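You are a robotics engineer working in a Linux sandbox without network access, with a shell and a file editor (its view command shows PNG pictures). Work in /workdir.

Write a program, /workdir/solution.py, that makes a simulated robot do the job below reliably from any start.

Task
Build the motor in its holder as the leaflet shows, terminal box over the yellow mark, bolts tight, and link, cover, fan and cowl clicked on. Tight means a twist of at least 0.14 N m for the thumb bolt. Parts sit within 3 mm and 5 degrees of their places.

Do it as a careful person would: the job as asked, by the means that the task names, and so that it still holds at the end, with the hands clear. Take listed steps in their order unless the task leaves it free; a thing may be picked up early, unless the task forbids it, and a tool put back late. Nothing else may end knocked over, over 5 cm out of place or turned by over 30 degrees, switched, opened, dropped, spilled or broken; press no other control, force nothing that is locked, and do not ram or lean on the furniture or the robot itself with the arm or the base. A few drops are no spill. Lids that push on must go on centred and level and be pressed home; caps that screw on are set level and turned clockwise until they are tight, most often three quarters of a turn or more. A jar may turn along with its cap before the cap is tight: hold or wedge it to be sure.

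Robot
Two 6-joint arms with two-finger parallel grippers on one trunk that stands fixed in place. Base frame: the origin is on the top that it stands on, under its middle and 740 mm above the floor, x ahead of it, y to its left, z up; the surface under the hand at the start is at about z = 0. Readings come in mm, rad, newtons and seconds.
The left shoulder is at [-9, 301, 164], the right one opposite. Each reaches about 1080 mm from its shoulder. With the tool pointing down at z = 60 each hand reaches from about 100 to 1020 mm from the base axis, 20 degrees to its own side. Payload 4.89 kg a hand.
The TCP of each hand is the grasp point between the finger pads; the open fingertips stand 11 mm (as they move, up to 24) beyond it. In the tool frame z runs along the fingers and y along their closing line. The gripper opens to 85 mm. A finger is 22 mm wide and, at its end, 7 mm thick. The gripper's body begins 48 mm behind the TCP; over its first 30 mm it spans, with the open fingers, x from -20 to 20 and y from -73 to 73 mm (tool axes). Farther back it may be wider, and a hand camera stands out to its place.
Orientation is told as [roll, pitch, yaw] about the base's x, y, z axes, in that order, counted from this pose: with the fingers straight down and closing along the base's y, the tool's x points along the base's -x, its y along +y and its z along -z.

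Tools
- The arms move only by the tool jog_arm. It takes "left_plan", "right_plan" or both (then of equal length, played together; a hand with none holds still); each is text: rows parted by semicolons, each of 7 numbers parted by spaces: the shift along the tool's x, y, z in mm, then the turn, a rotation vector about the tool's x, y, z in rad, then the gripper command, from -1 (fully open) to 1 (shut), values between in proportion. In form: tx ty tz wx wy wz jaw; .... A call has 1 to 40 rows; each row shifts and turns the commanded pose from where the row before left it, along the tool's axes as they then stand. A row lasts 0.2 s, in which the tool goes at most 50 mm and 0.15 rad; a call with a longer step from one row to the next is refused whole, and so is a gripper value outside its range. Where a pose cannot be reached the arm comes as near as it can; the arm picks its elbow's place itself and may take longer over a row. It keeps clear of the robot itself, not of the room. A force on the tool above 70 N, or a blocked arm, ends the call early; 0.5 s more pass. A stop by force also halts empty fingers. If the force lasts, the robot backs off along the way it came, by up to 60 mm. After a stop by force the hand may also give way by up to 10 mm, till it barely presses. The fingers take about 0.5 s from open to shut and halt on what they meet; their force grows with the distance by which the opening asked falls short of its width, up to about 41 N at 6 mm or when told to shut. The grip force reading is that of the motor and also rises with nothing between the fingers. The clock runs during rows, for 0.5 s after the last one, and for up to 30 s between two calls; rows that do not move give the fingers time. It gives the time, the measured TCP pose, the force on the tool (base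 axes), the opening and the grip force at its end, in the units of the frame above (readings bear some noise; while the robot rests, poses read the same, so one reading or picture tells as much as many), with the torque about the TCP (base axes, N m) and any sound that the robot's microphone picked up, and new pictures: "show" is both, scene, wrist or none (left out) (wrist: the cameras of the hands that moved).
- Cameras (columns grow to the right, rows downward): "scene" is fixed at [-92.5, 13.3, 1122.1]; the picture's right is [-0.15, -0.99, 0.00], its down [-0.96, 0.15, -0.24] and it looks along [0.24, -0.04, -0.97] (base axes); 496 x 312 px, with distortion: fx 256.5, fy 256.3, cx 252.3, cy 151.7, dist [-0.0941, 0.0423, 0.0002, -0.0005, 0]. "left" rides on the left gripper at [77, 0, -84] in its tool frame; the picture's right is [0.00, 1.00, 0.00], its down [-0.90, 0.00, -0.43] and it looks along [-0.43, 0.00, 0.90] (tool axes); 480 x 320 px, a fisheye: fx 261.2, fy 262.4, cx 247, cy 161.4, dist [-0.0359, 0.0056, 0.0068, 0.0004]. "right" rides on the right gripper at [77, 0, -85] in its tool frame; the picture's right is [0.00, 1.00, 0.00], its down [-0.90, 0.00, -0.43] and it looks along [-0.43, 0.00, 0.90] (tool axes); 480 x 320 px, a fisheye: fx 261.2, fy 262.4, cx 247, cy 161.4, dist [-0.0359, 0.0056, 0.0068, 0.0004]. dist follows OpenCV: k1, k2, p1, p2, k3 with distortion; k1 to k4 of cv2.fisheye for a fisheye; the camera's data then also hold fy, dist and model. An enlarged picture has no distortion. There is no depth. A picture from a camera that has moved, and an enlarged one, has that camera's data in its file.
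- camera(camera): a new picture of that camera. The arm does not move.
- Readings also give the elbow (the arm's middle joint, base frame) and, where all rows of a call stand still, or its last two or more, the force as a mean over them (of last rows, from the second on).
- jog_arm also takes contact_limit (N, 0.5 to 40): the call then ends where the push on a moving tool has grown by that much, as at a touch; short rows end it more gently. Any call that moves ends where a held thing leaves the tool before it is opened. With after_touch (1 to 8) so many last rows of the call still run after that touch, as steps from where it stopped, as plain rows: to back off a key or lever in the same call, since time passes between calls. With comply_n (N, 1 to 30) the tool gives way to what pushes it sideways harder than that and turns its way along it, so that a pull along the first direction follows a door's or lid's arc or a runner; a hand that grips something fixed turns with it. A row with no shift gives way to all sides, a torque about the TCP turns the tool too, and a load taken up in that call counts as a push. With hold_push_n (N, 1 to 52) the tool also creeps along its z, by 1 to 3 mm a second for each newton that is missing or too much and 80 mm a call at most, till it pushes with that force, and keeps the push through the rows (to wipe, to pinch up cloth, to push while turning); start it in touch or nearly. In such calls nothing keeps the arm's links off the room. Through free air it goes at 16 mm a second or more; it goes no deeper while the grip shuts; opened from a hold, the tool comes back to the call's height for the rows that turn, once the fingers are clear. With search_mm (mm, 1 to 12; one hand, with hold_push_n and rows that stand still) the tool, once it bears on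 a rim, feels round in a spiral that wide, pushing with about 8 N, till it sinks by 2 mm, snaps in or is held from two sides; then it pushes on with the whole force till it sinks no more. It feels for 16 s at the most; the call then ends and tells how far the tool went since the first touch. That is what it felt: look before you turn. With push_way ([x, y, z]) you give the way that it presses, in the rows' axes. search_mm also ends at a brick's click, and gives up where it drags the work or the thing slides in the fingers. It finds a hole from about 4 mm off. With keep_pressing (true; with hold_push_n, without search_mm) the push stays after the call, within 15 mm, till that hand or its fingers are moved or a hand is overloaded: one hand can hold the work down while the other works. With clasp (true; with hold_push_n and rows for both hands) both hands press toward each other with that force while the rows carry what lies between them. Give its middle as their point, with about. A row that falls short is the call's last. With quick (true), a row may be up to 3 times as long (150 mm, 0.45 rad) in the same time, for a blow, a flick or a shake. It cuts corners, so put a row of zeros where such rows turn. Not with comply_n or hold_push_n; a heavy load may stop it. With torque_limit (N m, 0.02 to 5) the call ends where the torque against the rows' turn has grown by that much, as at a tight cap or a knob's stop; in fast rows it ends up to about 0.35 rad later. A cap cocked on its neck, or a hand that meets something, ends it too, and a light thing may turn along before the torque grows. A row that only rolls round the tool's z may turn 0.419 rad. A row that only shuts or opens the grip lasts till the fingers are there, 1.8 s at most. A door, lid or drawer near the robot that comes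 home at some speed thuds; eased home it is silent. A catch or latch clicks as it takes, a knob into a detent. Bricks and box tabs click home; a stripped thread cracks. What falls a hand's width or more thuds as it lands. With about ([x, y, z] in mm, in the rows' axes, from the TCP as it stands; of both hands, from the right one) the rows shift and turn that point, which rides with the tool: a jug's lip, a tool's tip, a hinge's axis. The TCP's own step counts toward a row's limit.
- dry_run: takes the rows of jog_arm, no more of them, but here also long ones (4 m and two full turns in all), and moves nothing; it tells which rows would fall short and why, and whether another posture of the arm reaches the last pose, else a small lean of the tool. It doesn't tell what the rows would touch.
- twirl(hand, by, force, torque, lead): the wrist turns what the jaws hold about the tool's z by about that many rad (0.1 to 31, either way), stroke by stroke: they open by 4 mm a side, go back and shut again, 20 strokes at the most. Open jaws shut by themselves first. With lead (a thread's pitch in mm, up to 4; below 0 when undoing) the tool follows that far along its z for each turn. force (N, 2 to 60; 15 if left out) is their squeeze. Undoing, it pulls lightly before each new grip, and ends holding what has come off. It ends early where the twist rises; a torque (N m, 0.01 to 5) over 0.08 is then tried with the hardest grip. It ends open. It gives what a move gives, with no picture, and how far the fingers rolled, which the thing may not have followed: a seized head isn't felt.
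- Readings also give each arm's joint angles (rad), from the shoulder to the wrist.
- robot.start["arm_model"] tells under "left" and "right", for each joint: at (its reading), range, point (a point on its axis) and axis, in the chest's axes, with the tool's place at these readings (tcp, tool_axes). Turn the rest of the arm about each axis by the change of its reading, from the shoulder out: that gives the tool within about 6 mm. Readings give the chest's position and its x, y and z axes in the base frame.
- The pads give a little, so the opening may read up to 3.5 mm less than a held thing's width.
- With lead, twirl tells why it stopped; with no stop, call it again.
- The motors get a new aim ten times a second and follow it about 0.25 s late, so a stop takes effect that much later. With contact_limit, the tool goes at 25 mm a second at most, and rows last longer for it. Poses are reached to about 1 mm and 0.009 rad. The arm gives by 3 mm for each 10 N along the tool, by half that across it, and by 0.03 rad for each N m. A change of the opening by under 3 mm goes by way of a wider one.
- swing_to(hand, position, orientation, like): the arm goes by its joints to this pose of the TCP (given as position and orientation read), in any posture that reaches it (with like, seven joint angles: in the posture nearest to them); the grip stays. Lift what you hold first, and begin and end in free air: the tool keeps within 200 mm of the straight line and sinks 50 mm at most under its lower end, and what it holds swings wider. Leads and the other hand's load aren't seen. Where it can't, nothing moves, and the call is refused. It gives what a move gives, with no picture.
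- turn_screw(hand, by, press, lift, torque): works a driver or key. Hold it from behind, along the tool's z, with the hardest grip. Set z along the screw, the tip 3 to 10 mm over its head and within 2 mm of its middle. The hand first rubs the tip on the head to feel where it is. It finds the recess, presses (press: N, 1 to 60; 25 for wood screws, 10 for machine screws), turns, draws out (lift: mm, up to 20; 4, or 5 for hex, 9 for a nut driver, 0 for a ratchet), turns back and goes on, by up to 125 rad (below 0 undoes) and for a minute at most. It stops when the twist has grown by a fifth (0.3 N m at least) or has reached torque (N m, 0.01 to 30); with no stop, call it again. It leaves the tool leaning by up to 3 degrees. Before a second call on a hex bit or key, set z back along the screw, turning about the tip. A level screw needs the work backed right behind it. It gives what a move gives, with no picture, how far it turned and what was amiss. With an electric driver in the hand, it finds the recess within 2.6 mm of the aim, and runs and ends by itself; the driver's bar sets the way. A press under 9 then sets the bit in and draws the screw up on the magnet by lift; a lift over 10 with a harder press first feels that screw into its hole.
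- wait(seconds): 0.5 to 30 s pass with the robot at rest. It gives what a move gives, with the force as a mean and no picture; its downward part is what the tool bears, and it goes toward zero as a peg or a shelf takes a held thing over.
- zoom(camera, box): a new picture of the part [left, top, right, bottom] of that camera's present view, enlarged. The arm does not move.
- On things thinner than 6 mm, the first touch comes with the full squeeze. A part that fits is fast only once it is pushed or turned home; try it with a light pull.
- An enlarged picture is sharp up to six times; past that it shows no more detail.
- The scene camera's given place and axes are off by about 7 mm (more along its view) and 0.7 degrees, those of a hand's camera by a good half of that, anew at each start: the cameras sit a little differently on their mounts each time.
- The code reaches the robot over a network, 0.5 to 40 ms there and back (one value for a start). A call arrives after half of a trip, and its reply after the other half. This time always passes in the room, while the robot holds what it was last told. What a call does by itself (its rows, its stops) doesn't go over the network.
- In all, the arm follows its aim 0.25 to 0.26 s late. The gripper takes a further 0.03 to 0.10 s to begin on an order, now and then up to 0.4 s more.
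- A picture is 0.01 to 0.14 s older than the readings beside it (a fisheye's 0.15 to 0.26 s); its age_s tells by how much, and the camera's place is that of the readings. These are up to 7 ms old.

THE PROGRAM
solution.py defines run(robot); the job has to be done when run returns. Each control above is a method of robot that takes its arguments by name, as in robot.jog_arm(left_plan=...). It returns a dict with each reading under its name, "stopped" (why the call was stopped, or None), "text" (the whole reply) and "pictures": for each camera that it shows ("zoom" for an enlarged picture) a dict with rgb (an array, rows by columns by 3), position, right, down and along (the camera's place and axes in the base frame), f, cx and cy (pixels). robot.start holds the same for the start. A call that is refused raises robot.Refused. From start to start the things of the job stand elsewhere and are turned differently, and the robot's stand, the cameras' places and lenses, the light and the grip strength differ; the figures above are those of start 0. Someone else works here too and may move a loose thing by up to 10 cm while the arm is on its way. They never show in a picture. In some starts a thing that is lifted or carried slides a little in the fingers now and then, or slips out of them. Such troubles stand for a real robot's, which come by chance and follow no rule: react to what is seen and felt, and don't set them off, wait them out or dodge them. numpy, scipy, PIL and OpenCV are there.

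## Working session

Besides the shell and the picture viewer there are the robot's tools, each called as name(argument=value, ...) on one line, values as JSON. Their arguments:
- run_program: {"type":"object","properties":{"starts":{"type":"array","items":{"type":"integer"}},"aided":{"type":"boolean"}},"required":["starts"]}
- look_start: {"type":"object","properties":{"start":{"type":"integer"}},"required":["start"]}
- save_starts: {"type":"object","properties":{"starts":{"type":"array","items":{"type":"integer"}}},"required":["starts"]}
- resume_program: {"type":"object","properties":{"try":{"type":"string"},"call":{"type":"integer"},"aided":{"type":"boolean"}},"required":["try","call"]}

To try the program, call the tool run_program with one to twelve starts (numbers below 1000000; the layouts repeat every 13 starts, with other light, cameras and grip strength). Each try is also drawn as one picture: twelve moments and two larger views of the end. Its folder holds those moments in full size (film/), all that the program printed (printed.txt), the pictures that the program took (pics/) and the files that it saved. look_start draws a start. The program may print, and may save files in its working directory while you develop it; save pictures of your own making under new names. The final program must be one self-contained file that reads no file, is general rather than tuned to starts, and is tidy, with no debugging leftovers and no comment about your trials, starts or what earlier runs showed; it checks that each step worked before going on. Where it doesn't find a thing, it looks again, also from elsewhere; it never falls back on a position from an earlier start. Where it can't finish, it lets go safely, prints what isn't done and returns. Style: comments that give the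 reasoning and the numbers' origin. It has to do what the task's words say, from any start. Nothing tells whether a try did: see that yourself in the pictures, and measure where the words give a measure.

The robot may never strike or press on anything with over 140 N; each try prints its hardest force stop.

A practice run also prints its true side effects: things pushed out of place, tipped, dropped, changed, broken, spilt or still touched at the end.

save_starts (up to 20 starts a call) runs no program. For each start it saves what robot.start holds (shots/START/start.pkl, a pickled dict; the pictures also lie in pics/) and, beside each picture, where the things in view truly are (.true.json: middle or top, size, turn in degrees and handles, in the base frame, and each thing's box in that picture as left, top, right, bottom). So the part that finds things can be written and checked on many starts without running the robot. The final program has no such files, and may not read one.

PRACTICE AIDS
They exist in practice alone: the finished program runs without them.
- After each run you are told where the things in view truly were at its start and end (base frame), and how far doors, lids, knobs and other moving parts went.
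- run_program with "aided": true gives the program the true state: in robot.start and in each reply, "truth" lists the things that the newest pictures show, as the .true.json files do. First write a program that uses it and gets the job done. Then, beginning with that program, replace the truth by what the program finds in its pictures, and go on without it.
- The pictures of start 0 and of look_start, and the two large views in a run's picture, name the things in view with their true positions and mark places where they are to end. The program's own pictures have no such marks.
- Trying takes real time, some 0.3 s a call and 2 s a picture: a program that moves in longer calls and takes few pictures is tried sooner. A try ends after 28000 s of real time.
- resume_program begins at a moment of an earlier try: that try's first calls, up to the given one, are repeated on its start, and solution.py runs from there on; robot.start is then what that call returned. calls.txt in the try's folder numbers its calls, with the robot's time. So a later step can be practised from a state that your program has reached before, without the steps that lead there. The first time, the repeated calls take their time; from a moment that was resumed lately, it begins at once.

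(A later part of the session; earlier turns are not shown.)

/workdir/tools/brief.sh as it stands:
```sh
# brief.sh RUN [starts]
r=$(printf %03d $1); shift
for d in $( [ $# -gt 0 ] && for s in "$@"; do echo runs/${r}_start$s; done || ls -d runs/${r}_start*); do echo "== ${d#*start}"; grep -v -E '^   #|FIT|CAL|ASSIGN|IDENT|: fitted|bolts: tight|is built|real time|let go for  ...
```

run_program(starts=[26,29,30,35,38,39,40,41,42,43,44,45], aided=true)

```text
start 26: the program ran to its end; ended at 2756 s after 1015 calls; force stops 0; side effects: none; picture: runs/040_start26/film.png
truly, at the start (base frame, mm): drive shield middle [79.0, 100.0, 9.0], turned -81.0 degrees; ball bearing middle [273.0, 279.0, 17.0], turned -101.0 degrees; small stator middle [214.0, 134.0, 20.0], turned -71.0 degrees; rotor middle [343.0, -231.0, 58.0], turned -91.0 degrees; spacer sleeve middle [376.0, 260.0, 18.0], turned -101.0 degrees; ball bearing middle [324.0, 270.0, 17.0], turned -101.0 degrees; rear shield middle [74.0, -129.0, 13.0], turned -110.0 degrees; thumb bolt middle [344.0, -175.0, 42.0], turned -91.0 degrees; thumb bolt middle [342.0, -287.0, 42.0], turned -91.0 degrees; terminal cover middle [123.0, 265.0, 13.0], turned -126.0 degrees; fan middle [186.0, -231.0, 9.0], turned -96.0 degrees; fan cowl middle [232.0, -339.0, 13.0], turned -60.0 degrees; leaflet middle [515.0, -84.0, 133.0], turned -87.0 degrees; safety goggles middle [528.0, -490.0, 37.0], turned -105.0 degrees; drilled block middle [343.0, -231.0, 17.0], turned -91.0 degrees
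truly, at the end (base frame, mm): drive shield middle [198.0, -29.0, 43.0], turned -91.0 degrees; ball bearing middle [198.0, -29.0, 52.0], turned -106.0 degrees; small stator middle [185.0, -29.0, 68.0], turned -91.0 degrees; rotor middle [198.0, -29.0, 68.0], turned -65.0 degrees; spacer sleeve middle [198.0, -29.0, 83.0], turned -100.0 degrees; ball bearing middle [198.0, -29.0, 92.0], turned -104.0 degrees; rear shield middle [198.0, -30.0, 98.0], turned -92.0 degrees; thumb bolt middle [199.0, 10.0, 86.0], turned -151.0 degrees; thumb bolt middle [210.0, 13.0, 105.0], turned 160.0 degrees; terminal cover middle [157.0, -29.0, 79.0], turned -91.0 degrees; fan middle [186.0, -231.0, 9.0], turned -96.0 degrees; fan cowl middle [232.0, -339.0, 13.0], turned -60.0 degrees; drilled block middle [343.0, -231.0, 17.0], turned -91.0 degrees
second bolt: the right arm has no room to look
second bolt: it was not found
second bolt: the right arm has no room to look
Stopped: the second bolt could not be fitted.
Not done: fitting the second bolt, fitting the fan, fitting the cowl, tightening the bolts.
real time 6182 cpu 1681

start 29: the program ran to its end; ended at 1103 s after 610 calls; force stops 0; side effects: none; picture: runs/040_start29/film.png
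truly, at the start (base frame, mm): drive shield middle [33.0, 140.0, 9.0], turned -96.0 degrees; ball bearing middle [228.0, 260.0, 17.0], turned -95.0 degrees; small stator middle [214.0, 134.0, 20.0], turned -64.0 degrees; rotor middle [323.0, -218.0, 58.0], turned -99.0 degrees; spacer sleeve middle [331.0, 251.0, 18.0], turned -95.0 degrees; ball bearing middle [279.0, 255.0, 17.0], turned -95.0 degrees; rear shield middle [43.0, -215.0, 13.0], turned -70.0 degrees; thumb bolt middle [332.0, -163.0, 42.0], turned -99.0 degrees; thumb bolt middle [314.0, -274.0, 42.0], turned -99.0 degrees; delta link middle [63.0, 248.0, 10.0], turned -93.0 degrees; terminal cover middle [124.0, 221.0, 13.0], turned -78.0 degrees; fan middle [168.0, -205.0, 9.0], turned -108.0 degrees; fan cowl middle [214.0, -317.0, 13.0], turned -56.0 degrees; safety goggles middle [528.0, -490.0, 37.0], turned -105.0 degrees; leaflet middle [512.0, 2.0, 133.0], turned -96.0 degrees; drilled block middle [323.0, -218.0, 17.0], turned -99.0 degrees
truly, at the end (base frame, mm): drive shield middle [198.0, -30.0, 43.0], turned -91.0 degrees; ball bearing middle [198.0, -29.0, 52.0], turned -93.0 degrees; small stator middle [185.0, -29.0, 68.0], turned -91.0 degrees; rotor middle [198.0, -29.0, 68.0], turned -99.0 degrees; spacer sleeve middle [198.0, -29.0, 83.0], turned -113.0 degrees; ball bearing middle [198.0, -29.0, 92.0], turned -93.0 degrees; rear shield middle [198.0, -29.0, 97.0], turned -91.0 degrees; thumb bolt middle [198.0, 10.0, 82.0], turned 144.0 degrees; thumb bolt middle [198.0, -70.0, 82.0], turned -127.0 degrees; delta link middle [157.0, -28.0, 77.0], turned -89.0 degrees; terminal cover middle [157.0, -28.0, 79.0], turned -90.0 degrees; fan middle [198.0, -29.0, 115.0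], turned -108.0 degrees; fan cowl middle [198.0, -29.0, 117.0], turned -55.0 degrees; drilled block middle [323.0, -218.0, 17.0], turned -99.0 degrees; leaflet middle [512.0, 2.0, 133.0], turned -96.0 degrees; bearing plate middle [280.0, 255.0, 9.0], turned -95.0 degrees
second bolt: fitted
bolts: tight
fan: fitted
cowl: fitted
Not done: closing a catch that came open.
real time 2854 cpu 288

start 30: the program ran to its end; ended at 2457 s after 933 calls; force stops 0; side effects: none; picture: runs/040_start30/film.png
truly, at the start (base frame, mm): drive shield middle [99.0, 143.0, 9.0], turned -77.0 degrees; ball bearing middle [223.0, 240.0, 17.0], turned -85.0 degrees; small stator middle [280.0, 119.0, 20.0], turned -76.0 degrees; rotor middle [351.0, -135.0, 58.0], turned -64.0 degrees; spacer sleeve middle [326.0, 249.0, 18.0], turned -85.0 degrees; ball bearing middle [274.0, 244.0, 17.0], turned -85.0 degrees; rear shield middle [20.0, -174.0, 13.0], turned -86.0 degrees; thumb bolt middle [327.0, -85.0, 42.0], turned -64.0 degrees; thumb bolt middle [376.0, -186.0, 42.0], turned -64.0 degrees; delta link middle [11.0, 184.0, 10.0], turned -48.0 degrees; terminal cover middle [39.0, 249.0, 13.0], turned -82.0 degrees; fan middle [205.0, -178.0, 9.0], turned -74.0 degrees; fan cowl middle [133.0, -292.0, 13.0], turned -92.0 degrees; safety goggles middle [528.0, -490.0, 37.0], turned -105.0 degrees; leaflet middle [531.0, -22.0, 133.0], turned -89.0 degrees; drilled block middle [351.0, -135.0, 17.0], turned -64.0 degrees
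truly, at the end (base frame, mm): drive shield middle [198.0, -30.0, 43.0], turned -89.0 degrees; ball bearing middle [198.0, -29.0, 52.0], turned -79.0 degrees; small stator middle [185.0, -30.0, 68.0], turned -89.0 degrees; rotor middle [198.0, -29.0, 68.0], turned 167.0 degrees; spacer sleeve middle [198.0, -30.0, 83.0], turned -99.0 degrees; ball bearing middle [198.0, -29.0, 92.0], turned -86.0 degrees; rear shield middle [198.0, -30.0, 98.0], turned -87.0 degrees; thumb bolt middle [197.0, 10.0, 86.0], turned -93.0 degrees; thumb bolt middle [23.0, -29.0, 7.0], turned -124.0 degrees; delta link middle [157.0, -30.0, 77.0], turned -90.0 degrees; terminal cover middle [157.0, -30.0, 79.0], turned -89.0 degrees; fan middle [205.0, -178.0, 9.0], turned -74.0 degrees; fan cowl middle [133.0, -292.0, 13.0], turned -92.0 degrees; safety goggles middle [528.0, -490.0, 37.0], turned -105.0 degrees; drilled block middle [351.0, -135.0, 17.0], turned -64.0 degrees; leaflet middle [537.0, -22.0, 133.0], turned -90.0 degrees
second bolt: it was not found
second bolt: it was not found
second bolt: the right arm has no room to look
Stopped: the second bolt could not be fitted.
Not done: fitting the second bolt, fitting the fan, fitting the cowl, tightening the bolts.
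real time 5744 cpu 1547

start 35: the program ran to its end; ended at 1106 s after 594 calls; force stops 0; side effects: none; picture: runs/040_start35/film.png
truly, at the start (base frame, mm): drive shield middle [7.0, 135.0, 9.0], turned -43.0 degrees; ball bearing middle [139.0, 275.0, 17.0], turned -77.0 degrees; small stator middle [231.0, 137.0, 20.0], turned -104.0 degrees; rotor middle [332.0, -167.0, 58.0], turned -83.0 degrees; spacer sleeve middle [240.0, 298.0, 18.0], turned -77.0 degrees; ball bearing middle [189.0, 287.0, 17.0], turned -77.0 degrees; rear shield middle [2.0, -144.0, 13.0], turned -119.0 degrees; thumb bolt middle [325.0, -112.0, 42.0], turned -83.0 degrees; thumb bolt middle [338.0, -223.0, 42.0], turned -83.0 degrees; delta link middle [9.0, 221.0, 10.0], turned -59.0 degrees; terminal cover middle [148.0, 124.0, 13.0], turned -66.0 degrees; fan middle [230.0, -125.0, 9.0], turned -121.0 degrees; fan cowl middle [185.0, -346.0, 13.0], turned -84.0 degrees; leaflet middle [481.0, -10.0, 133.0], turned -91.0 degrees; safety goggles middle [478.0, -490.0, 37.0], turned -105.0 degrees; drilled block middle [332.0, -167.0, 17.0], turned -83.0 degrees
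truly, at the end (base frame, mm): drive shield middle [148.0, -30.0, 43.0], turned -89.0 degrees; ball bearing middle [147.0, -30.0, 92.0], turned -76.0 degrees; small stator middle [135.0, -30.0, 68.0], turned -89.0 degrees; rotor middle [147.0, -30.0, 68.0], turned -44.0 degrees; spacer sleeve middle [147.0, -30.0, 83.0], turned -64.0 degrees; ball bearing middle [148.0, -30.0, 52.0], turned -72.0 degrees; rear shield middle [147.0, -30.0, 97.0], turned 91.0 degrees; thumb bolt middle [147.0, 10.0, 82.0], turned -148.0 degrees; thumb bolt middle [148.0, -70.0, 82.0], turned -109.0 degrees; terminal cover middle [107.0, -30.0, 79.0], turned -90.0 degrees; fan middle [147.0, -30.0, 115.0], turned -87.0 degrees; fan cowl middle [147.0, -30.0, 117.0], turned -55.0 degrees; drilled block middle [332.0, -167.0, 17.0], turned -84.0 degrees; leaflet middle [481.0, -10.0, 133.0], turned -91.0 degrees; bearing plate middle [189.0, 287.0, 9.0], turned -77.0 degrees
bolts: tight
fan: let go for practice
fan: fitted
cowl: fitted
The motor is built.
real time 2680 cpu 248

start 38: the program ran to its end; ended at 1683 s after 705 calls; force stops 0; side effects: none; picture: runs/040_start38/film.png
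truly, at the start (base frame, mm): drive shield middle [35.0, 127.0, 9.0], turned -66.0 degrees; ball bearing middle [270.0, 216.0, 17.0], turned -72.0 degrees; small stator middle [172.0, 156.0, 20.0], turned -95.0 degrees; rotor middle [268.0, -234.0, 58.0], turned -83.0 degrees; spacer sleeve middle [369.0, 248.0, 18.0], turned -72.0 degrees; ball bearing middle [319.0, 232.0, 17.0], turned -72.0 degrees; rear shield middle [14.0, -116.0, 13.0], turned -106.0 degrees; thumb bolt middle [261.0, -179.0, 42.0], turned -83.0 degrees; thumb bolt middle [275.0, -290.0, 42.0], turned -83.0 degrees; delta link middle [64.0, 267.0, 10.0], turned -50.0 degrees; terminal cover middle [162.0, 267.0, 13.0], turned -123.0 degrees; fan middle [165.0, -213.0, 9.0], turned -103.0 degrees; fan cowl middle [66.0, -247.0, 13.0], turned -66.0 degrees; safety goggles middle [528.0, -490.0, 37.0], turned -105.0 degrees; leaflet middle [459.0, -98.0, 133.0], turned -96.0 degrees
truly, at the end (base frame, mm): drive shield middle [199.0, -30.0, 43.0], turned -90.0 degrees; ball bearing middle [199.0, -30.0, 52.0], turned -70.0 degrees; small stator middle [186.0, -30.0, 68.0], turned -90.0 degrees; rotor middle [268.0, -234.0, 58.0], turned -83.0 degrees; spacer sleeve middle [369.0, 248.0, 18.0], turned -72.0 degrees; ball bearing middle [319.0, 232.0, 17.0], turned -72.0 degrees; rear shield middle [14.0, -116.0, 13.0], turned -106.0 degrees; thumb bolt middle [261.0, -179.0, 42.0], turned -83.0 degrees; thumb bolt middle [275.0, -290.0, 42.0], turned -83.0 degrees; delta link middle [217.0, 121.0, 8.0], turned 58.0 degrees; terminal cover middle [162.0, 267.0, 13.0], turned -123.0 degrees; fan middle [165.0, -213.0, 9.0], turned -103.0 degrees; fan cowl middle [66.0, -247.0, 13.0],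 turned -66.0 degrees; drilled block middle [268.0, -234.0, 17.0], turned -83.0 degrees; leaflet middle [459.0, -98.0, 133.0], turned -96.0 degrees; bearing plate middle [319.0, 232.0, 9.0], turned -72.0 degrees
stator: fitted
link: it would not go in
stator: fitted
Stopped: the link could not be fitted.
Not done: fitting the link, fitting the cover, fitting the rotor, fitting the sleeve, fitting the second bearing, fitting the rear shield, fitting the first bolt, fitting the second bolt, fitting the fan, fitting the cowl, tightening the bolts.
real time 4764 cpu 821

start 39: the program ran to its end; ended at 1241 s after 641 calls; force stops 0; side effects: none; picture: runs/040_start39/film.png
truly, at the start (base frame, mm): drive shield middle [79.0, 100.0, 9.0], turned -81.0 degrees; ball bearing middle [273.0, 279.0, 17.0], turned -101.0 degrees; small stator middle [214.0, 134.0, 20.0], turned -71.0 degrees; rotor middle [343.0, -231.0, 58.0], turned -91.0 degrees; spacer sleeve middle [376.0, 260.0, 18.0], turned -101.0 degrees; ball bearing middle [324.0, 270.0, 17.0], turned -101.0 degrees; rear shield middle [74.0, -129.0, 13.0], turned -110.0 degrees; thumb bolt middle [344.0, -175.0, 42.0], turned -91.0 degrees; thumb bolt middle [342.0, -287.0, 42.0], turned -91.0 degrees; terminal cover middle [123.0, 265.0, 13.0], turned -126.0 degrees; fan middle [186.0, -231.0, 9.0], turned -96.0 degrees; fan cowl middle [232.0, -339.0, 13.0], turned -60.0 degrees; leaflet middle [515.0, -84.0, 133.0], turned -87.0 degrees; safety goggles middle [528.0, -490.0, 37.0], turned -105.0 degrees
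truly, at the end (base frame, mm): drive shield middle [198.0, -30.0, 43.0], turned -90.0 degrees; ball bearing middle [199.0, -30.0, 52.0], turned -97.0 degrees; small stator middle [186.0, -30.0, 68.0], turned -90.0 degrees; rotor middle [199.0, -30.0, 68.0], turned -65.0 degrees; spacer sleeve middle [199.0, -31.0, 83.0], turned -91.0 degrees; ball bearing middle [199.0, -30.0, 92.0], turned -45.0 degrees; rear shield middle [198.0, -30.0, 97.0], turned -90.0 degrees; thumb bolt middle [199.0, -70.0, 82.0], turned -153.0 degrees; thumb bolt middle [198.0, 10.0, 82.0], turned 39.0 degrees; terminal cover middle [157.0, -31.0, 79.0], turned -89.0 degrees; fan middle [199.0, -30.0, 115.0], turned -97.0 degrees; fan cowl middle [198.0, -30.0, 117.0], turned -59.0 degrees; drilled block middle [343.0, -231.0, 17.0], turned -91.0 degrees; leaflet middle [515.0, -84.0, 133.0], turned -87.0 degrees; bearing plate middle [324.0, 270.0, 9.0], turned -101.0 degrees
second bolt: fitted
bolts: tight
fan: fitted
cowl: fitted
The motor is built.
real time 3451 cpu 425

start 40: the program ran to its end; ended at 1239 s after 555 calls; force stops 0; side effects: none; picture: runs/040_start40/film.png
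truly, at the start (base frame, mm): drive shield middle [9.0, 135.0, 9.0], turned -91.0 degrees; ball bearing middle [221.0, 331.0, 17.0], turned -79.0 degrees; small stator middle [291.0, 198.0, 20.0], turned -80.0 degrees; rotor middle [288.0, -152.0, 58.0], turned -108.0 degrees; spacer sleeve middle [323.0, 350.0, 18.0], turned -79.0 degrees; ball bearing middle [272.0, 340.0, 17.0], turned -79.0 degrees; rear shield middle [29.0, -140.0, 13.0], turned -86.0 degrees; thumb bolt middle [305.0, -99.0, 42.0], turned -108.0 degrees; thumb bolt middle [271.0, -206.0, 42.0], turned -108.0 degrees; delta link middle [159.0, 206.0, 10.0], turned -79.0 degrees; terminal cover middle [74.0, 211.0, 13.0], turned -99.0 degrees; fan middle [99.0, -171.0, 9.0], turned -93.0 degrees; fan cowl middle [183.0, -325.0, 13.0], turned -63.0 degrees; safety goggles middle [528.0, -440.0, 37.0], turned -105.0 degrees; leaflet middle [508.0, 61.0, 133.0], turned -96.0 degrees; drilled block middle [288.0, -152.0, 17.0], turned -108.0 degrees
truly, at the end (base frame, mm): drive shield middle [198.0, 20.0, 43.0], turned -89.0 degrees; ball bearing middle [198.0, 20.0, 52.0], turned -72.0 degrees; small stator middle [198.0, 24.0, 71.0], turned -74.0 degrees; rotor middle [100.0, 149.0, 16.0], turned 109.0 degrees; spacer sleeve middle [323.0, 350.0, 18.0], turned -79.0 degrees; ball bearing middle [272.0, 340.0, 17.0], turned -79.0 degrees; rear shield middle [29.0, -140.0, 13.0], turned -86.0 degrees; thumb bolt middle [305.0, -99.0, 42.0], turned -108.0 degrees; thumb bolt middle [271.0, -206.0, 42.0], turned -108.0 degrees; delta link middle [171.0, 17.0, 84.0], turned -73.0 degrees; terminal cover middle [172.0, 17.0, 85.0], turned -73.0 degrees; fan middle [99.0, -171.0, 9.0], turned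 -93.0 degrees; fan cowl middle [183.0, -325.0, 13.0], turned -63.0 degrees; bearing plate middle [272.0, 340.0, 9.0], turned -79.0 degrees; leaflet middle [508.0, 61.0, 133.0], turned -96.0 degrees
rotor: it is not in the fingers (4.6 mm)
rotor: it is not where it was seen
rotor: it would not go in
Stopped: the rotor could not be fitted.
Not done: fitting the rotor, fitting the sleeve, fitting the second bearing, fitting the rear shield, fitting the first bolt, fitting the second bolt, fitting the fan, fitting the cowl, tightening the bolts.
real time 3762 cpu 702

start 41: the program ran to its end; ended at 1432 s after 712 calls; force stops 0; side effects: none; picture: runs/040_start41/film.png
truly, at the start (base frame, mm): drive shield middle [5.0, 111.0, 9.0], turned -87.0 degrees; ball bearing middle [280.0, 269.0, 17.0], turned -75.0 degrees; small stator middle [187.0, 140.0, 20.0], turned -55.0 degrees; rotor middle [306.0, -216.0, 58.0], turned -106.0 degrees; spacer sleeve middle [381.0, 295.0, 18.0], turned -75.0 degrees; ball bearing middle [330.0, 282.0, 17.0], turned -75.0 degrees; rear shield middle [28.0, -182.0, 13.0], turned -113.0 degrees; thumb bolt middle [322.0, -162.0, 42.0], turned -106.0 degrees; thumb bolt middle [290.0, -270.0, 42.0], turned -106.0 degrees; delta link middle [123.0, 303.0, 10.0], turned -51.0 degrees; terminal cover middle [144.0, 248.0, 13.0], turned -73.0 degrees; fan middle [131.0, -174.0, 9.0], turned -76.0 degrees; fan cowl middle [239.0, -375.0, 13.0], turned -94.0 degrees; leaflet middle [514.0, -26.0, 133.0], turned -92.0 degrees; safety goggles middle [528.0, -490.0, 37.0], turned -105.0 degrees; drilled block middle [306.0, -216.0, 17.0], turned -106.0 degrees
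truly, at the end (base frame, mm): drive shield middle [198.0, -30.0, 43.0], turned -90.0 degrees; ball bearing middle [197.0, -30.0, 52.0], turned -65.0 degrees; small stator middle [185.0, -31.0, 68.0], turned -89.0 degrees; rotor middle [198.0, -31.0, 68.0], turned -93.0 degrees; spacer sleeve middle [197.0, -31.0, 83.0], turned -70.0 degrees; ball bearing middle [198.0, -30.0, 92.0], turned -71.0 degrees; rear shield middle [198.0, -30.0, 97.0], turned -89.0 degrees; thumb bolt middle [198.0, 10.0, 82.0], turned -174.0 degrees; thumb bolt middle [198.0, -70.0, 82.0], turned -165.0 degrees; terminal cover middle [157.0, -31.0, 79.0], turned -88.0 degrees; fan middle [198.0, -31.0, 115.0], turned -40.0 degrees; fan cowl middle [198.0, -30.0, 117.0], turned -122.0 degrees; drilled block middle [306.0, -216.0, 17.0], turned -106.0 degrees; leaflet middle [514.0, -26.0, 133.0], turned -92.0 degrees
second bolt: fitted
bolts: tight
fan: fitted
cowl: fitted
The motor is built.
real time 3808 cpu 546

start 42: the program ran to its end; ended at 1279 s after 666 calls; force stops 0; side effects: none; picture: runs/040_start42/film.png
truly, at the start (base frame, mm): drive shield middle [33.0, 140.0, 9.0], turned -96.0 degrees; ball bearing middle [228.0, 260.0, 17.0], turned -95.0 degrees; small stator middle [214.0, 134.0, 20.0], turned -64.0 degrees; rotor middle [324.0, -218.0, 58.0], turned -99.0 degrees; spacer sleeve middle [331.0, 251.0, 18.0], turned -95.0 degrees; ball bearing middle [279.0, 255.0, 17.0], turned -95.0 degrees; rear shield middle [43.0, -215.0, 13.0], turned -70.0 degrees; thumb bolt middle [333.0, -163.0, 42.0], turned -99.0 degrees; thumb bolt middle [315.0, -273.0, 42.0], turned -99.0 degrees; delta link middle [63.0, 248.0, 10.0], turned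 -93.0 degrees; terminal cover middle [124.0, 221.0, 13.0], turned -78.0 degrees; fan middle [168.0, -205.0, 9.0], turned -108.0 degrees; fan cowl middle [214.0, -317.0, 13.0], turned -56.0 degrees; leaflet middle [512.0, 2.0, 133.0], turned -96.0 degrees; safety goggles middle [528.0, -490.0, 37.0], turned -105.0 degrees; drilled block middle [324.0, -218.0, 17.0], turned -99.0 degrees
truly, at the end (base frame, mm): drive shield middle [198.0, -30.0, 43.0], turned -90.0 degrees; ball bearing middle [198.0, -30.0, 52.0], turned -92.0 degrees; small stator middle [186.0, -31.0, 68.0], turned -90.0 degrees; rotor middle [198.0, -30.0, 68.0], turned -125.0 degrees; spacer sleeve middle [198.0, -30.0, 83.0], turned -64.0 degrees; ball bearing middle [199.0, -30.0, 92.0], turned -102.0 degrees; rear shield middle [199.0, -30.0, 97.0], turned -90.0 degrees; thumb bolt middle [199.0, -70.0, 82.0], turned -127.0 degrees; thumb bolt middle [198.0, 10.0, 82.0], turned -131.0 degrees; terminal cover middle [157.0, -31.0, 79.0], turned -91.0 degrees; fan middle [198.0, -30.0, 115.0], turned -109.0 degrees; fan cowl middle [199.0, -30.0, 117.0], turned -56.0 degrees; drilled block middle [324.0, -218.0, 17.0], turned -99.0 degrees; leaflet middle [512.0, 2.0, 133.0], turned -96.0 degrees; bearing plate middle [279.0, 255.0, 9.0], turned -95.0 degrees
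second bolt: fitted
bolts: tight
fan: fitted
cowl: fitted
The motor is built.
real time 3469 cpu 401

start 43: the program ran to its end; ended at 1316 s after 693 calls; force stops 0; side effects: none; picture: runs/040_start43/film.png
truly, at the start (base frame, mm): drive shield middle [99.0, 143.0, 9.0], turned -77.0 degrees; ball bearing middle [223.0, 240.0, 17.0], turned -85.0 degrees; small stator middle [280.0, 119.0, 20.0], turned -76.0 degrees; rotor middle [351.0, -135.0, 58.0], turned -64.0 degrees; spacer sleeve middle [326.0, 249.0, 18.0], turned -85.0 degrees; ball bearing middle [274.0, 244.0, 17.0], turned -85.0 degrees; rear shield middle [20.0, -174.0, 13.0], turned -86.0 degrees; thumb bolt middle [327.0, -85.0, 42.0], turned -64.0 degrees; thumb bolt middle [376.0, -186.0, 42.0], turned -64.0 degrees; delta link middle [11.0, 184.0, 10.0], turned -48.0 degrees; terminal cover middle [39.0, 249.0, 13.0], turned -82.0 degrees; fan middle [205.0, -178.0, 9.0], turned -74.0 degrees; fan cowl middle [133.0, -292.0, 13.0], turned -92.0 degrees; leaflet middle [531.0, -22.0, 133.0], turned -89.0 degrees; safety goggles middle [528.0, -490.0, 37.0], turned -105.0 degrees; drilled block middle [351.0, -135.0, 17.0], turned -64.0 degrees
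truly, at the end (base frame, mm): drive shield middle [198.0, -30.0, 43.0], turned -90.0 degrees; ball bearing middle [198.0, -29.0, 92.0], turned -79.0 degrees; small stator middle [186.0, -29.0, 68.0], turned -90.0 degrees; rotor middle [198.0, -29.0, 68.0], turned -63.0 degrees; spacer sleeve middle [198.0, -29.0, 83.0], turned -92.0 degrees; ball bearing middle [198.0, -29.0, 52.0], turned -87.0 degrees; rear shield middle [197.0, -29.0, 97.0], turned -89.0 degrees; thumb bolt middle [198.0, 10.0, 82.0], turned -127.0 degrees; thumb bolt middle [198.0, -70.0, 82.0], turned -55.0 degrees; terminal cover middle [157.0, -29.0, 79.0], turned -89.0 degrees; fan middle [198.0, -29.0, 115.0], turned -57.0 degrees; fan cowl middle [197.0, -29.0, 117.0], turned -91.0 degrees; drilled block middle [351.0, -135.0, 17.0], turned -64.0 degrees; leaflet middle [531.0, -22.0, 133.0], turned -89.0 degrees; bearing plate middle [274.0, 244.0, 9.0], turned -85.0 degrees
bolts: tight
fan: let go for practice
fan: fitted
cowl: fitted
The motor is built.
real time 3582 cpu 505

start 44: the program ran to its end; ended at 1037 s after 599 calls; force stops 0; side effects: none; picture: runs/040_start44/film.png
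truly, at the start (base frame, mm): drive shield middle [115.0, 101.0, 9.0], turned -64.0 degrees; ball bearing middle [249.0, 248.0, 17.0], turned -66.0 degrees; small stator middle [247.0, 118.0, 20.0], turned -85.0 degrees; rotor middle [253.0, -204.0, 58.0], turned -76.0 degrees; spacer sleeve middle [344.0, 290.0, 18.0], turned -66.0 degrees; ball bearing middle [297.0, 269.0, 17.0], turned -66.0 degrees; rear shield middle [36.0, -200.0, 13.0], turned -78.0 degrees; thumb bolt middle [239.0, -150.0, 42.0], turned -76.0 degrees; thumb bolt middle [266.0, -258.0, 42.0], turned -76.0 degrees; delta link middle [18.0, 145.0, 10.0], turned -103.0 degrees; terminal cover middle [115.0, 259.0, 13.0], turned -86.0 degrees; fan middle [156.0, -214.0, 9.0], turned -54.0 degrees; fan cowl middle [175.0, -349.0, 13.0], turned -61.0 degrees; leaflet middle [478.0, -57.0, 133.0], turned -77.0 degrees; safety goggles middle [528.0, -490.0, 37.0], turned -105.0 degrees; drilled block middle [253.0, -204.0, 17.0], turned -76.0 degrees
truly, at the end (base frame, mm): drive shield middle [198.0, -30.0, 43.0], turned -89.0 degrees; ball bearing middle [198.0, -29.0, 52.0], turned -59.0 degrees; small stator middle [185.0, -29.0, 68.0], turned -89.0 degrees; rotor middle [198.0, -29.0, 68.0], turned 145.0 degrees; spacer sleeve middle [198.0, -30.0, 83.0], turned -51.0 degrees; ball bearing middle [198.0, -29.0, 92.0], turned -58.0 degrees; rear shield middle [198.0, -29.0, 97.0], turned -90.0 degrees; thumb bolt middle [197.0, 10.0, 82.0], turned -123.0 degrees; thumb bolt middle [198.0, -70.0, 82.0], turned -64.0 degrees; terminal cover middle [157.0, -30.0, 79.0], turned 92.0 degrees; fan middle [198.0, -29.0, 115.0], turned -80.0 degrees; fan cowl middle [198.0, -29.0, 117.0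], turned -30.0 degrees; drilled block middle [253.0, -203.0, 17.0], turned -76.0 degrees; leaflet middle [478.0, -57.0, 133.0], turned -77.0 degrees; bearing plate middle [297.0, 269.0, 9.0], turned -66.0 degrees
bolts: tight
fan: fitted
cowl: let go for practice
cowl: fitted
The motor is built.
real time 2679 cpu 275

start 45: the program ran to its end; ended at 1031 s after 536 calls; force stops 0; side effects: none; picture: runs/040_start45/film.png
truly, at the start (base frame, mm): drive shield middle [25.0, 166.0, 9.0], turned -109.0 degrees; ball bearing middle [191.0, 340.0, 17.0], turned -87.0 degrees; small stator middle [207.0, 181.0, 20.0], turned -73.0 degrees; rotor middle [348.0, -92.0, 58.0], turned -82.0 degrees; spacer sleeve middle [295.0, 345.0, 18.0], turned -87.0 degrees; ball bearing middle [243.0, 342.0, 17.0], turned -87.0 degrees; rear shield middle [13.0, -171.0, 13.0], turned -104.0 degrees; thumb bolt middle [340.0, -36.0, 42.0], turned -82.0 degrees; thumb bolt middle [355.0, -147.0, 42.0], turned -82.0 degrees; terminal cover middle [86.0, 292.0, 13.0], turned -81.0 degrees; fan middle [120.0, -172.0, 9.0], turned -127.0 degrees; fan cowl middle [234.0, -317.0, 13.0], turned -89.0 degrees; leaflet middle [504.0, -1.0, 133.0], turned -88.0 degrees; safety goggles middle [528.0, -440.0, 37.0], turned -105.0 degrees; drilled block middle [347.0, -92.0, 17.0], turned -82.0 degrees
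truly, at the end (base frame, mm): drive shield middle [198.0, 20.0, 43.0], turned -90.0 degrees; ball bearing middle [191.0, 340.0, 17.0], turned -87.0 degrees; small stator middle [207.0, 181.0, 20.0], turned -73.0 degrees; rotor middle [348.0, -92.0, 58.0], turned -82.0 degrees; spacer sleeve middle [295.0, 345.0, 18.0], turned -87.0 degrees; ball bearing middle [219.0, 183.0, 4.0], turned -58.0 degrees; rear shield middle [13.0, -171.0, 13.0], turned -104.0 degrees; thumb bolt middle [340.0, -36.0, 42.0], turned -82.0 degrees; thumb bolt middle [355.0, -147.0, 42.0], turned -82.0 degrees; delta link middle [118.0, 203.0, 10.0], turned -104.0 degrees; terminal cover middle [86.0, 292.0, 13.0], turned -81.0 degrees; fan middle [120.0, -172.0, 9.0], turned -127.0 degrees; fan cowl middle [234.0, -317.0, 13.0], turned -89.0 degrees; drilled block middle [347.0, -92.0, 17.0], turned -82.0 degrees; leaflet middle [504.0, -1.0, 133.0], turned -88.0 degrees; bearing plate middle [243.0, 342.0, 9.0], turned -87.0 degrees
first bearing: it was not found
first bearing: it was not found
first bearing: it was not found
Stopped: the first bearing could not be fitted.
Not done: fitting the first bearing, fitting the stator, fitting the link, fitting the cover, fitting the rotor, fitting the sleeve, fitting the second bearing, fitting the rear shield, fitting the first bolt, fitting the second bolt, fitting the fan, fitting the cowl, tightening the bolts.
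real time 2361 cpu 299
```

```bash
cd /workdir && bash tools/brief.sh 40 26 29 | cut -c1-150 | head -75
```

```text
== 26
 CHOOSE link right 180 STAND lean 12 drop 0 cost 35 0
 TESTPROP [249.39 -53.12 48.89] 31.999999999999986
 INSPECT rotor lead [249. -53. 46.] -> ([249.9,-52.5,48.2],31) true [([250,-53,48],32)]
 CHOOSE rotor right 120 lean 19 drop 2.3 cost 53 34
first bolt: the other hand missed it
first bolt: it is not where it was seen
 INSPECT first bolt lead [262. 258. 42.] -> False true [([344,-175,42],0),([208,13,110],81)]
 INSPECT first bolt lead [354. 254. 42.] -> False true [([344,-175,42],0),([208,13,110],81)]
 INSPECT first bolt lead [ 419. -108. 7.] -> False true [([344,-175,42],0),([208,13,110],81)]
 INSPECT first bolt lead [199. 10. 86.] -> False true [([344,-175,42],0),([208,13,110],81)]
first bolt: it was not found
 INSPECT first bolt lead [ 345. -176. 42.] -> ([343.8,-174.8,42.9],1) true [([344,-175,42],0),([208,13,110],81)]
 CHOOSE first bolt right 150 lean 1 drop 0 cost 0 9
 INSPECT second bolt lead [376. 261. 38.] -> False true [([199,10,86],0),([210,13,105],69)]
 INSPECT second bolt lead [312. 261. 42.] -> False true [([199,10,86],0),([210,13,105],69)]
 INSPECT second bolt lead [238. -84. 38.] -> False true [([199,10,86],0),([210,13,105],69)]
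second bolt: it was not found
 INSPECT second bolt lead [262. 258. 42.] -> False true [([199,10,86],0),([210,13,105],69)]
 INSPECT second bolt lead [168. -62. 7.] -> False true [([199,10,86],0),([210,13,105],69)]
 INSPECT second bolt lead [176. 41. 7.] -> False true [([199,10,86],0),([210,13,105],69)]
 INSPECT second bolt lead [199. -70. 86.] -> False true [([199,10,86],0),([210,13,105],69)]
second bolt: it was not found
 INSPECT second bolt lead [202. 34. 42.] -> False true [([199,10,86],0),([210,13,105],69)]
 INSPECT second bolt lead [149. 32. 38.] -> False true [([199,10,86],0),([210,13,105],69)]
 INSPECT second bolt lead [350. 242. 42.] -> False true [([199,10,86],0),([210,13,105],69)]
 INSPECT second bolt lead [199. -70. 86.] -> False true [([199,10,86],0),([210,13,105],69)]
second bolt: it was not found
 INSPECT second bolt lead [ 419. -106. 7.] -> False true [([199,10,86],0),([210,13,105],69)]
 INSPECT second bolt lead [262. 269. 42.] -> False true [([199,10,86],0),([210,13,105],69)]
 INSPECT second bolt lead [ 171. -101. 7.] -> False true [([199,10,86],0),([210,13,105],69)]
 INSPECT second bolt lead [199. -70. 86.] -> False true [([199,10,86],0),([210,13,105],69)]
second bolt: it was not found
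 INSPECT second bolt lead [232. -61. 7.] -> False true [([199,10,86],0),([210,13,105],69)]
 INSPECT second bolt lead [306. 261. 42.] -> False true [([199,10,86],0),([210,13,105],69)]
second bolt: the right arm has no room to look
 INSPECT second bolt lead [199. -70. 86.] -> False true [([199,10,86],0),([210,13,105],69)]
second bolt: it was not found
 INSPECT second bolt lead [ -5. 106. 42.] -> False true [([199,10,86],0),([210,13,105],69)]
 INSPECT second bolt lead [ 11. -151. 38.] -> False true [([199,10,86],0),([210,13,105],69)]
 INSPECT second bolt lead [209. -65. 38.] -> False true [([199,10,86],0),([210,13,105],69)]
 INSPECT second bolt lead [199. -70. 86.] -> False true [([199,10,86],0),([210,13,105],69)]
second bolt: it was not found
second bolt: the right arm has no room to look
 INSPECT second bolt lead [208. 41. 7.] -> False true [([199,10,86],0),([210,13,105],69)]
 INSPECT second bolt lead [ 46. -29. 7.] -> False true [([199,10,86],0),([210,13,105],69)]
 INSPECT second bolt lead [199. -70. 86.] -> False true [([199,10,86],0),([210,13,105],69)]
second bolt: it was not found
 INSPECT second bolt lead [410. 105. 7.] -> False true [([199,10,86],0),([210,13,105],69)]
 INSPECT second bolt lead [229. 4. 7.] -> False true [([199,10,86],0),([210,13,105],69)]
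second bolt: the right arm has no room to look
Stopped: the second bolt could not be fitted.
Not done: fitting the second bolt,fitting the fan,fitting the cowl,tightening the bolts.
== 29
 TESTPOP 0 6
cover: it pushed another part out of its catch
a catch has come open: pressing the link on again
 INSPECT cover lead [125. 222. 13.] -> ([166.8,263.3,12.4],1) true [([167,263,13],0)]
 CHOOSE cover right 270 lean 1 drop 0 cost 0 25
 TESTDROP sleeve row 6 of 12 [258.85 98.11 136.33]
 INSPECT sleeve lead [246. 72. 5.] -> ([267.7,115.9,5],0) true [([268,116,5],0)]
 TESTFAKE
a catch has come open: pressing the cover on again
 TESTPROP [251.98 -18.48 35.16] 31.999999999999986
 INSPECT first bolt lead [252. -18. 33.] -> ([290.2,-12.9,6.9],84) true [([290,-13,7],84),([314,-274,42],0)]
 CHOOSE first bolt left -170 LAY w6 lean 0 drop 37 cost 0 0
 INSPECT first bolt lead [258. 120. 7.] -> ([259.4,113,7.1],84) true [([259,114,7],84),([314,-274,42],0)]
 CHOOSE first bolt left 180 lean 39 drop 7.8 cost 20 0
Not done: closing a catch that came open.
```

```bash
cd /workdir && bash tools/brief.sh 40 30 | cut -c1-150 | head -24;  bash tools/brief.sh 40 38 40 | cut -c1-150; bash tools/brief.sh 40 45 | cut -c1-150 | head -12
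```

```text
== 30
 TESTDROP rotor row 6 of 10 [240.88 -59.67 200. ]
 INSPECT rotor lead [219. -46. 54.] -> False true [([421,37,16],90)]
 INSPECT rotor lead [ 351. -135. 58.] -> False true [([421,37,16],90)]
rotor: it was not found
 INSPECT rotor lead [422. 36. 16.] -> ([421.5,37.2,15.9],90) true [([421,37,16],90)]
 CHOOSE rotor left 90 LAY w10 lean 0 drop 4 cost 55 0
 INSPECT rotor lead [258. 120. 16.] -> ([255.6,121.4,15.9],90) true [([256,121,16],90)]
 CHOOSE rotor left 0 lean 45 drop 7.8 cost 0 30
second bolt: the other hand missed it
second bolt: it is not where it was seen
 INSPECT second bolt lead [225. 235. 42.] -> False true [([197,10,86],0),([23,-29,7],84)]
 INSPECT second bolt lead [275. 244. 38.] -> False true [([197,10,86],0),([23,-29,7],84)]
 INSPECT second bolt lead [195. 35. 42.] -> False true [([197,10,86],0),([23,-29,7],84)]
 INSPECT second bolt lead [198. -69. 86.] -> False true [([197,10,86],0),([23,-29,7],84)]
second bolt: it was not found
 INSPECT second bolt lead [309. 242. 42.] -> False true [([197,10,86],0),([23,-29,7],84)]
 INSPECT second bolt lead [ 45. -72. 42.] -> False true [([197,10,86],0),([23,-29,7],84)]
 INSPECT second bolt lead [220. 235. 42.] -> False true [([197,10,86],0),([23,-29,7],84)]
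 INSPECT second bolt lead [198. -69. 86.] -> False true [([197,10,86],0),([23,-29,7],84)]
second bolt: it was not found
second bolt: the right arm has no room to look
second bolt: the right arm has no room to look
 INSPECT second bolt lead [204. 20. 7.] -> False true [([197,10,86],0),([23,-29,7],84)]
== 38
 TESTDROP link row 13 of 21 [170. 0. 140.]
 INSPECT link lead [173. 1. 10.] -> False true [([85,-35,8],90)]
 INSPECT link lead [ 63. 267. 10.] -> False true [([85,-35,8],90)]
link: it was not found
 INSPECT link lead [ 85. -35. 8.] -> ([85.2,-35.6,8.2],89) true [([85,-35,8],90)]
 CHOOSE link left 160 LAY w26 lean 0 drop 14.1 cost 3 0
 INSPECT link lead [ 99. -161. 8.] -> ([97,-161.2,8.2],88) true [([97,-161,8],90)]
 CHOOSE link left 270 lean 43 drop 0 cost 0 46
link: it would not go in
 INSPECT stator lead [197. -31. 68.] -> ([197.4,-30.4,67.8],0) true [([185,-30,68],0)]
 INSPECT link lead [ 98. -161. 8.] -> ([97.5,-160.8,8.2],89) true [([97,-160,8],90)]
 CHOOSE link left 270 lean 44 drop 0 cost 0 47
link: it would not go in
 INSPECT stator lead [197. -30. 68.] -> ([198,-31.2,67.5],0) true [([185,-31,68],0)]
 INSPECT link lead [ 97. -161. 8.] -> ([97.2,-161,8.2],88) true [([97,-161,8],90)]
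 CHOOSE link left 270 lean 43 drop 0 cost 0 45
link: it would not go in
 INSPECT stator lead [198. -31. 68.] -> ([197.3,-29,67.6],0) true [([185,-29,68],0)]
 INSPECT link lead [ 96. -161. 8.] -> ([96.9,-159.4,8.3],87) true [([96,-159,8],90)]
 CHOOSE link left 90 lean 42 drop 0 cost 56 44
link: it would not go in
 INSPECT stator lead [197. -29. 68.] -> ([198.3,-30.7,67.3],0) true [([186,-31,68],0)]
 INSPECT link lead [ 98. -160. 9.] -> ([99.9,-158.9,8.2],90) true [([100,-159,8],90)]
 CHOOSE link left 270 lean 45 drop 0 cost 9 47
link: it would not go in
 INSPECT stator lead [198. -31. 67.] -> ([198.2,-31.1,67.8],0) true [([186,-32,68],0)]
 INSPECT link lead [ 99. -159. 8.] -> ([99.7,-159.1,8.1],90) true [([99,-159,8],90)]
 CHOOSE link left 60 LAY w19 lean 0 drop 20.3 cost 0 0
 INSPECT link lead [217. 120. 8.] -> ([217.3,120.3,8.2],90) true [([218,120,8],90)]
 CHOOSE link right 270 lean 45 drop 0 cost 0 50
link: it would not go in
 INSPECT stator lead [198. -31. 68.] -> ([198.2,-29.9,67.3],0) true [([186,-30,68],0)]
Stopped: the link could not be fitted.
Not done: fitting the link,fitting the cover,fitting the rotor,fitting the sleeve,fitting the second bearing,fitting the rear shield,fitting the first
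== 40
 TESTDROP first bearing row 7 of 13 [206.18 132.86 100. ]
 INSPECT first bearing lead [204. 104. 4.] -> ([208.7,154.2,4],0) true [([209,154,4],0),([272,340,17],0)]
 TESTDROP rotor row 6 of 10 [224.09 -29.58 200. ]
 INSPECT rotor lead [213. -4. 54.] -> False true [([370,-25,16],90)]
 INSPECT rotor lead [ 288. -152. 58.] -> False true [([370,-25,16],90)]
rotor: it was not found
 INSPECT rotor lead [365. -21. 16.] -> ([369.6,-25.4,15.9],90) true [([370,-25,16],90)]
 CHOOSE rotor left 0 lean 45 drop 7.8 cost 46 30
rotor: it does not sit right
 INSPECT rotor lead [199. 19. 68.] -> ([223.3,39,67.1],36) true [([220,33,93],79)]
 CHOOSE rotor left 60 LAY w10 lean 0 drop 84.6 cost 45 0
rotor: it is not in the fingers (4.6 mm)
 INSPECT rotor lead [223. 42. 67.] -> ([225.4,34.1,71.1],11) true [([220,33,93],79)]
 CHOOSE rotor left 30 lean 11 drop 0 cost 46 37
rotor: it is not where it was seen
 INSPECT rotor lead [206. 71. 58.] -> ([219.4,32.6,92],79) true [([220,33,93],79)]
 CHOOSE rotor right 30 LAY w36 lean 0 drop 45.8 cost 54 0
 INSPECT rotor lead [ 98. 150. 17.] -> ([97.7,141.1,16],89) true [([98,141,16],90)]
 CHOOSE rotor right -180 LAY w36 lean 0 drop 45.7 cost 0 0
 INSPECT rotor lead [ 178. -130. 16.] -> ([177.3,-128.4,16],91) true [([178,-129,16],90)]
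 CHOOSE rotor right 140 LAY w36 lean 0 drop 45.5 cost 0 0
 INSPECT rotor lead [ 98. 150. 16.] -> ([97.5,151.7,15.9],90) true [([98,152,16],90)]
 CHOOSE rotor right 120 LAY w36 lean 0 drop 45.6 cost 0 0
 INSPECT rotor lead [ 98. 150. 16.] -> ([97.7,150.9,15.9],90) true [([98,151,16],90)]
 CHOOSE rotor right 180 lean 45 drop 7.8 cost 0 30
rotor: it would not go in
Stopped: the rotor could not be fitted.
Not done: fitting the rotor,fitting the sleeve,fitting the second bearing,fitting the rear shield,fitting the first bolt,fitting the second bolt,fitti
== 45
 TESTDROP first bearing row 6 of 13 [218.49 167.22 100. ]
 INSPECT first bearing lead [214. 137. 4.] -> False true [([191,340,17],0),([219,183,4],0)]
 INSPECT first bearing lead [243. 342. 17.] -> False true [([191,340,17],0),([219,183,4],0)]
first bearing: it was not found
 INSPECT first bearing lead [191. 340. 17.] -> False true [([191,340,17],0),([219,183,4],0)]
 INSPECT first bearing lead [119. 202. 17.] -> False true [([191,340,17],0),([219,183,4],0)]
 INSPECT first bearing lead [198. 21. 52.] -> False true [([191,340,17],0),([219,183,4],0)]
first bearing: it was not found
 INSPECT first bearing lead [191. 340. 17.] -> False true [([191,340,17],0),([219,183,4],0)]
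 INSPECT first bearing lead [120. 204. 17.] -> False true [([191,340,17],0),([219,183,4],0)]
 INSPECT first bearing lead [198. 21. 52.] -> False true [([191,340,17],0),([219,183,4],0)]
```

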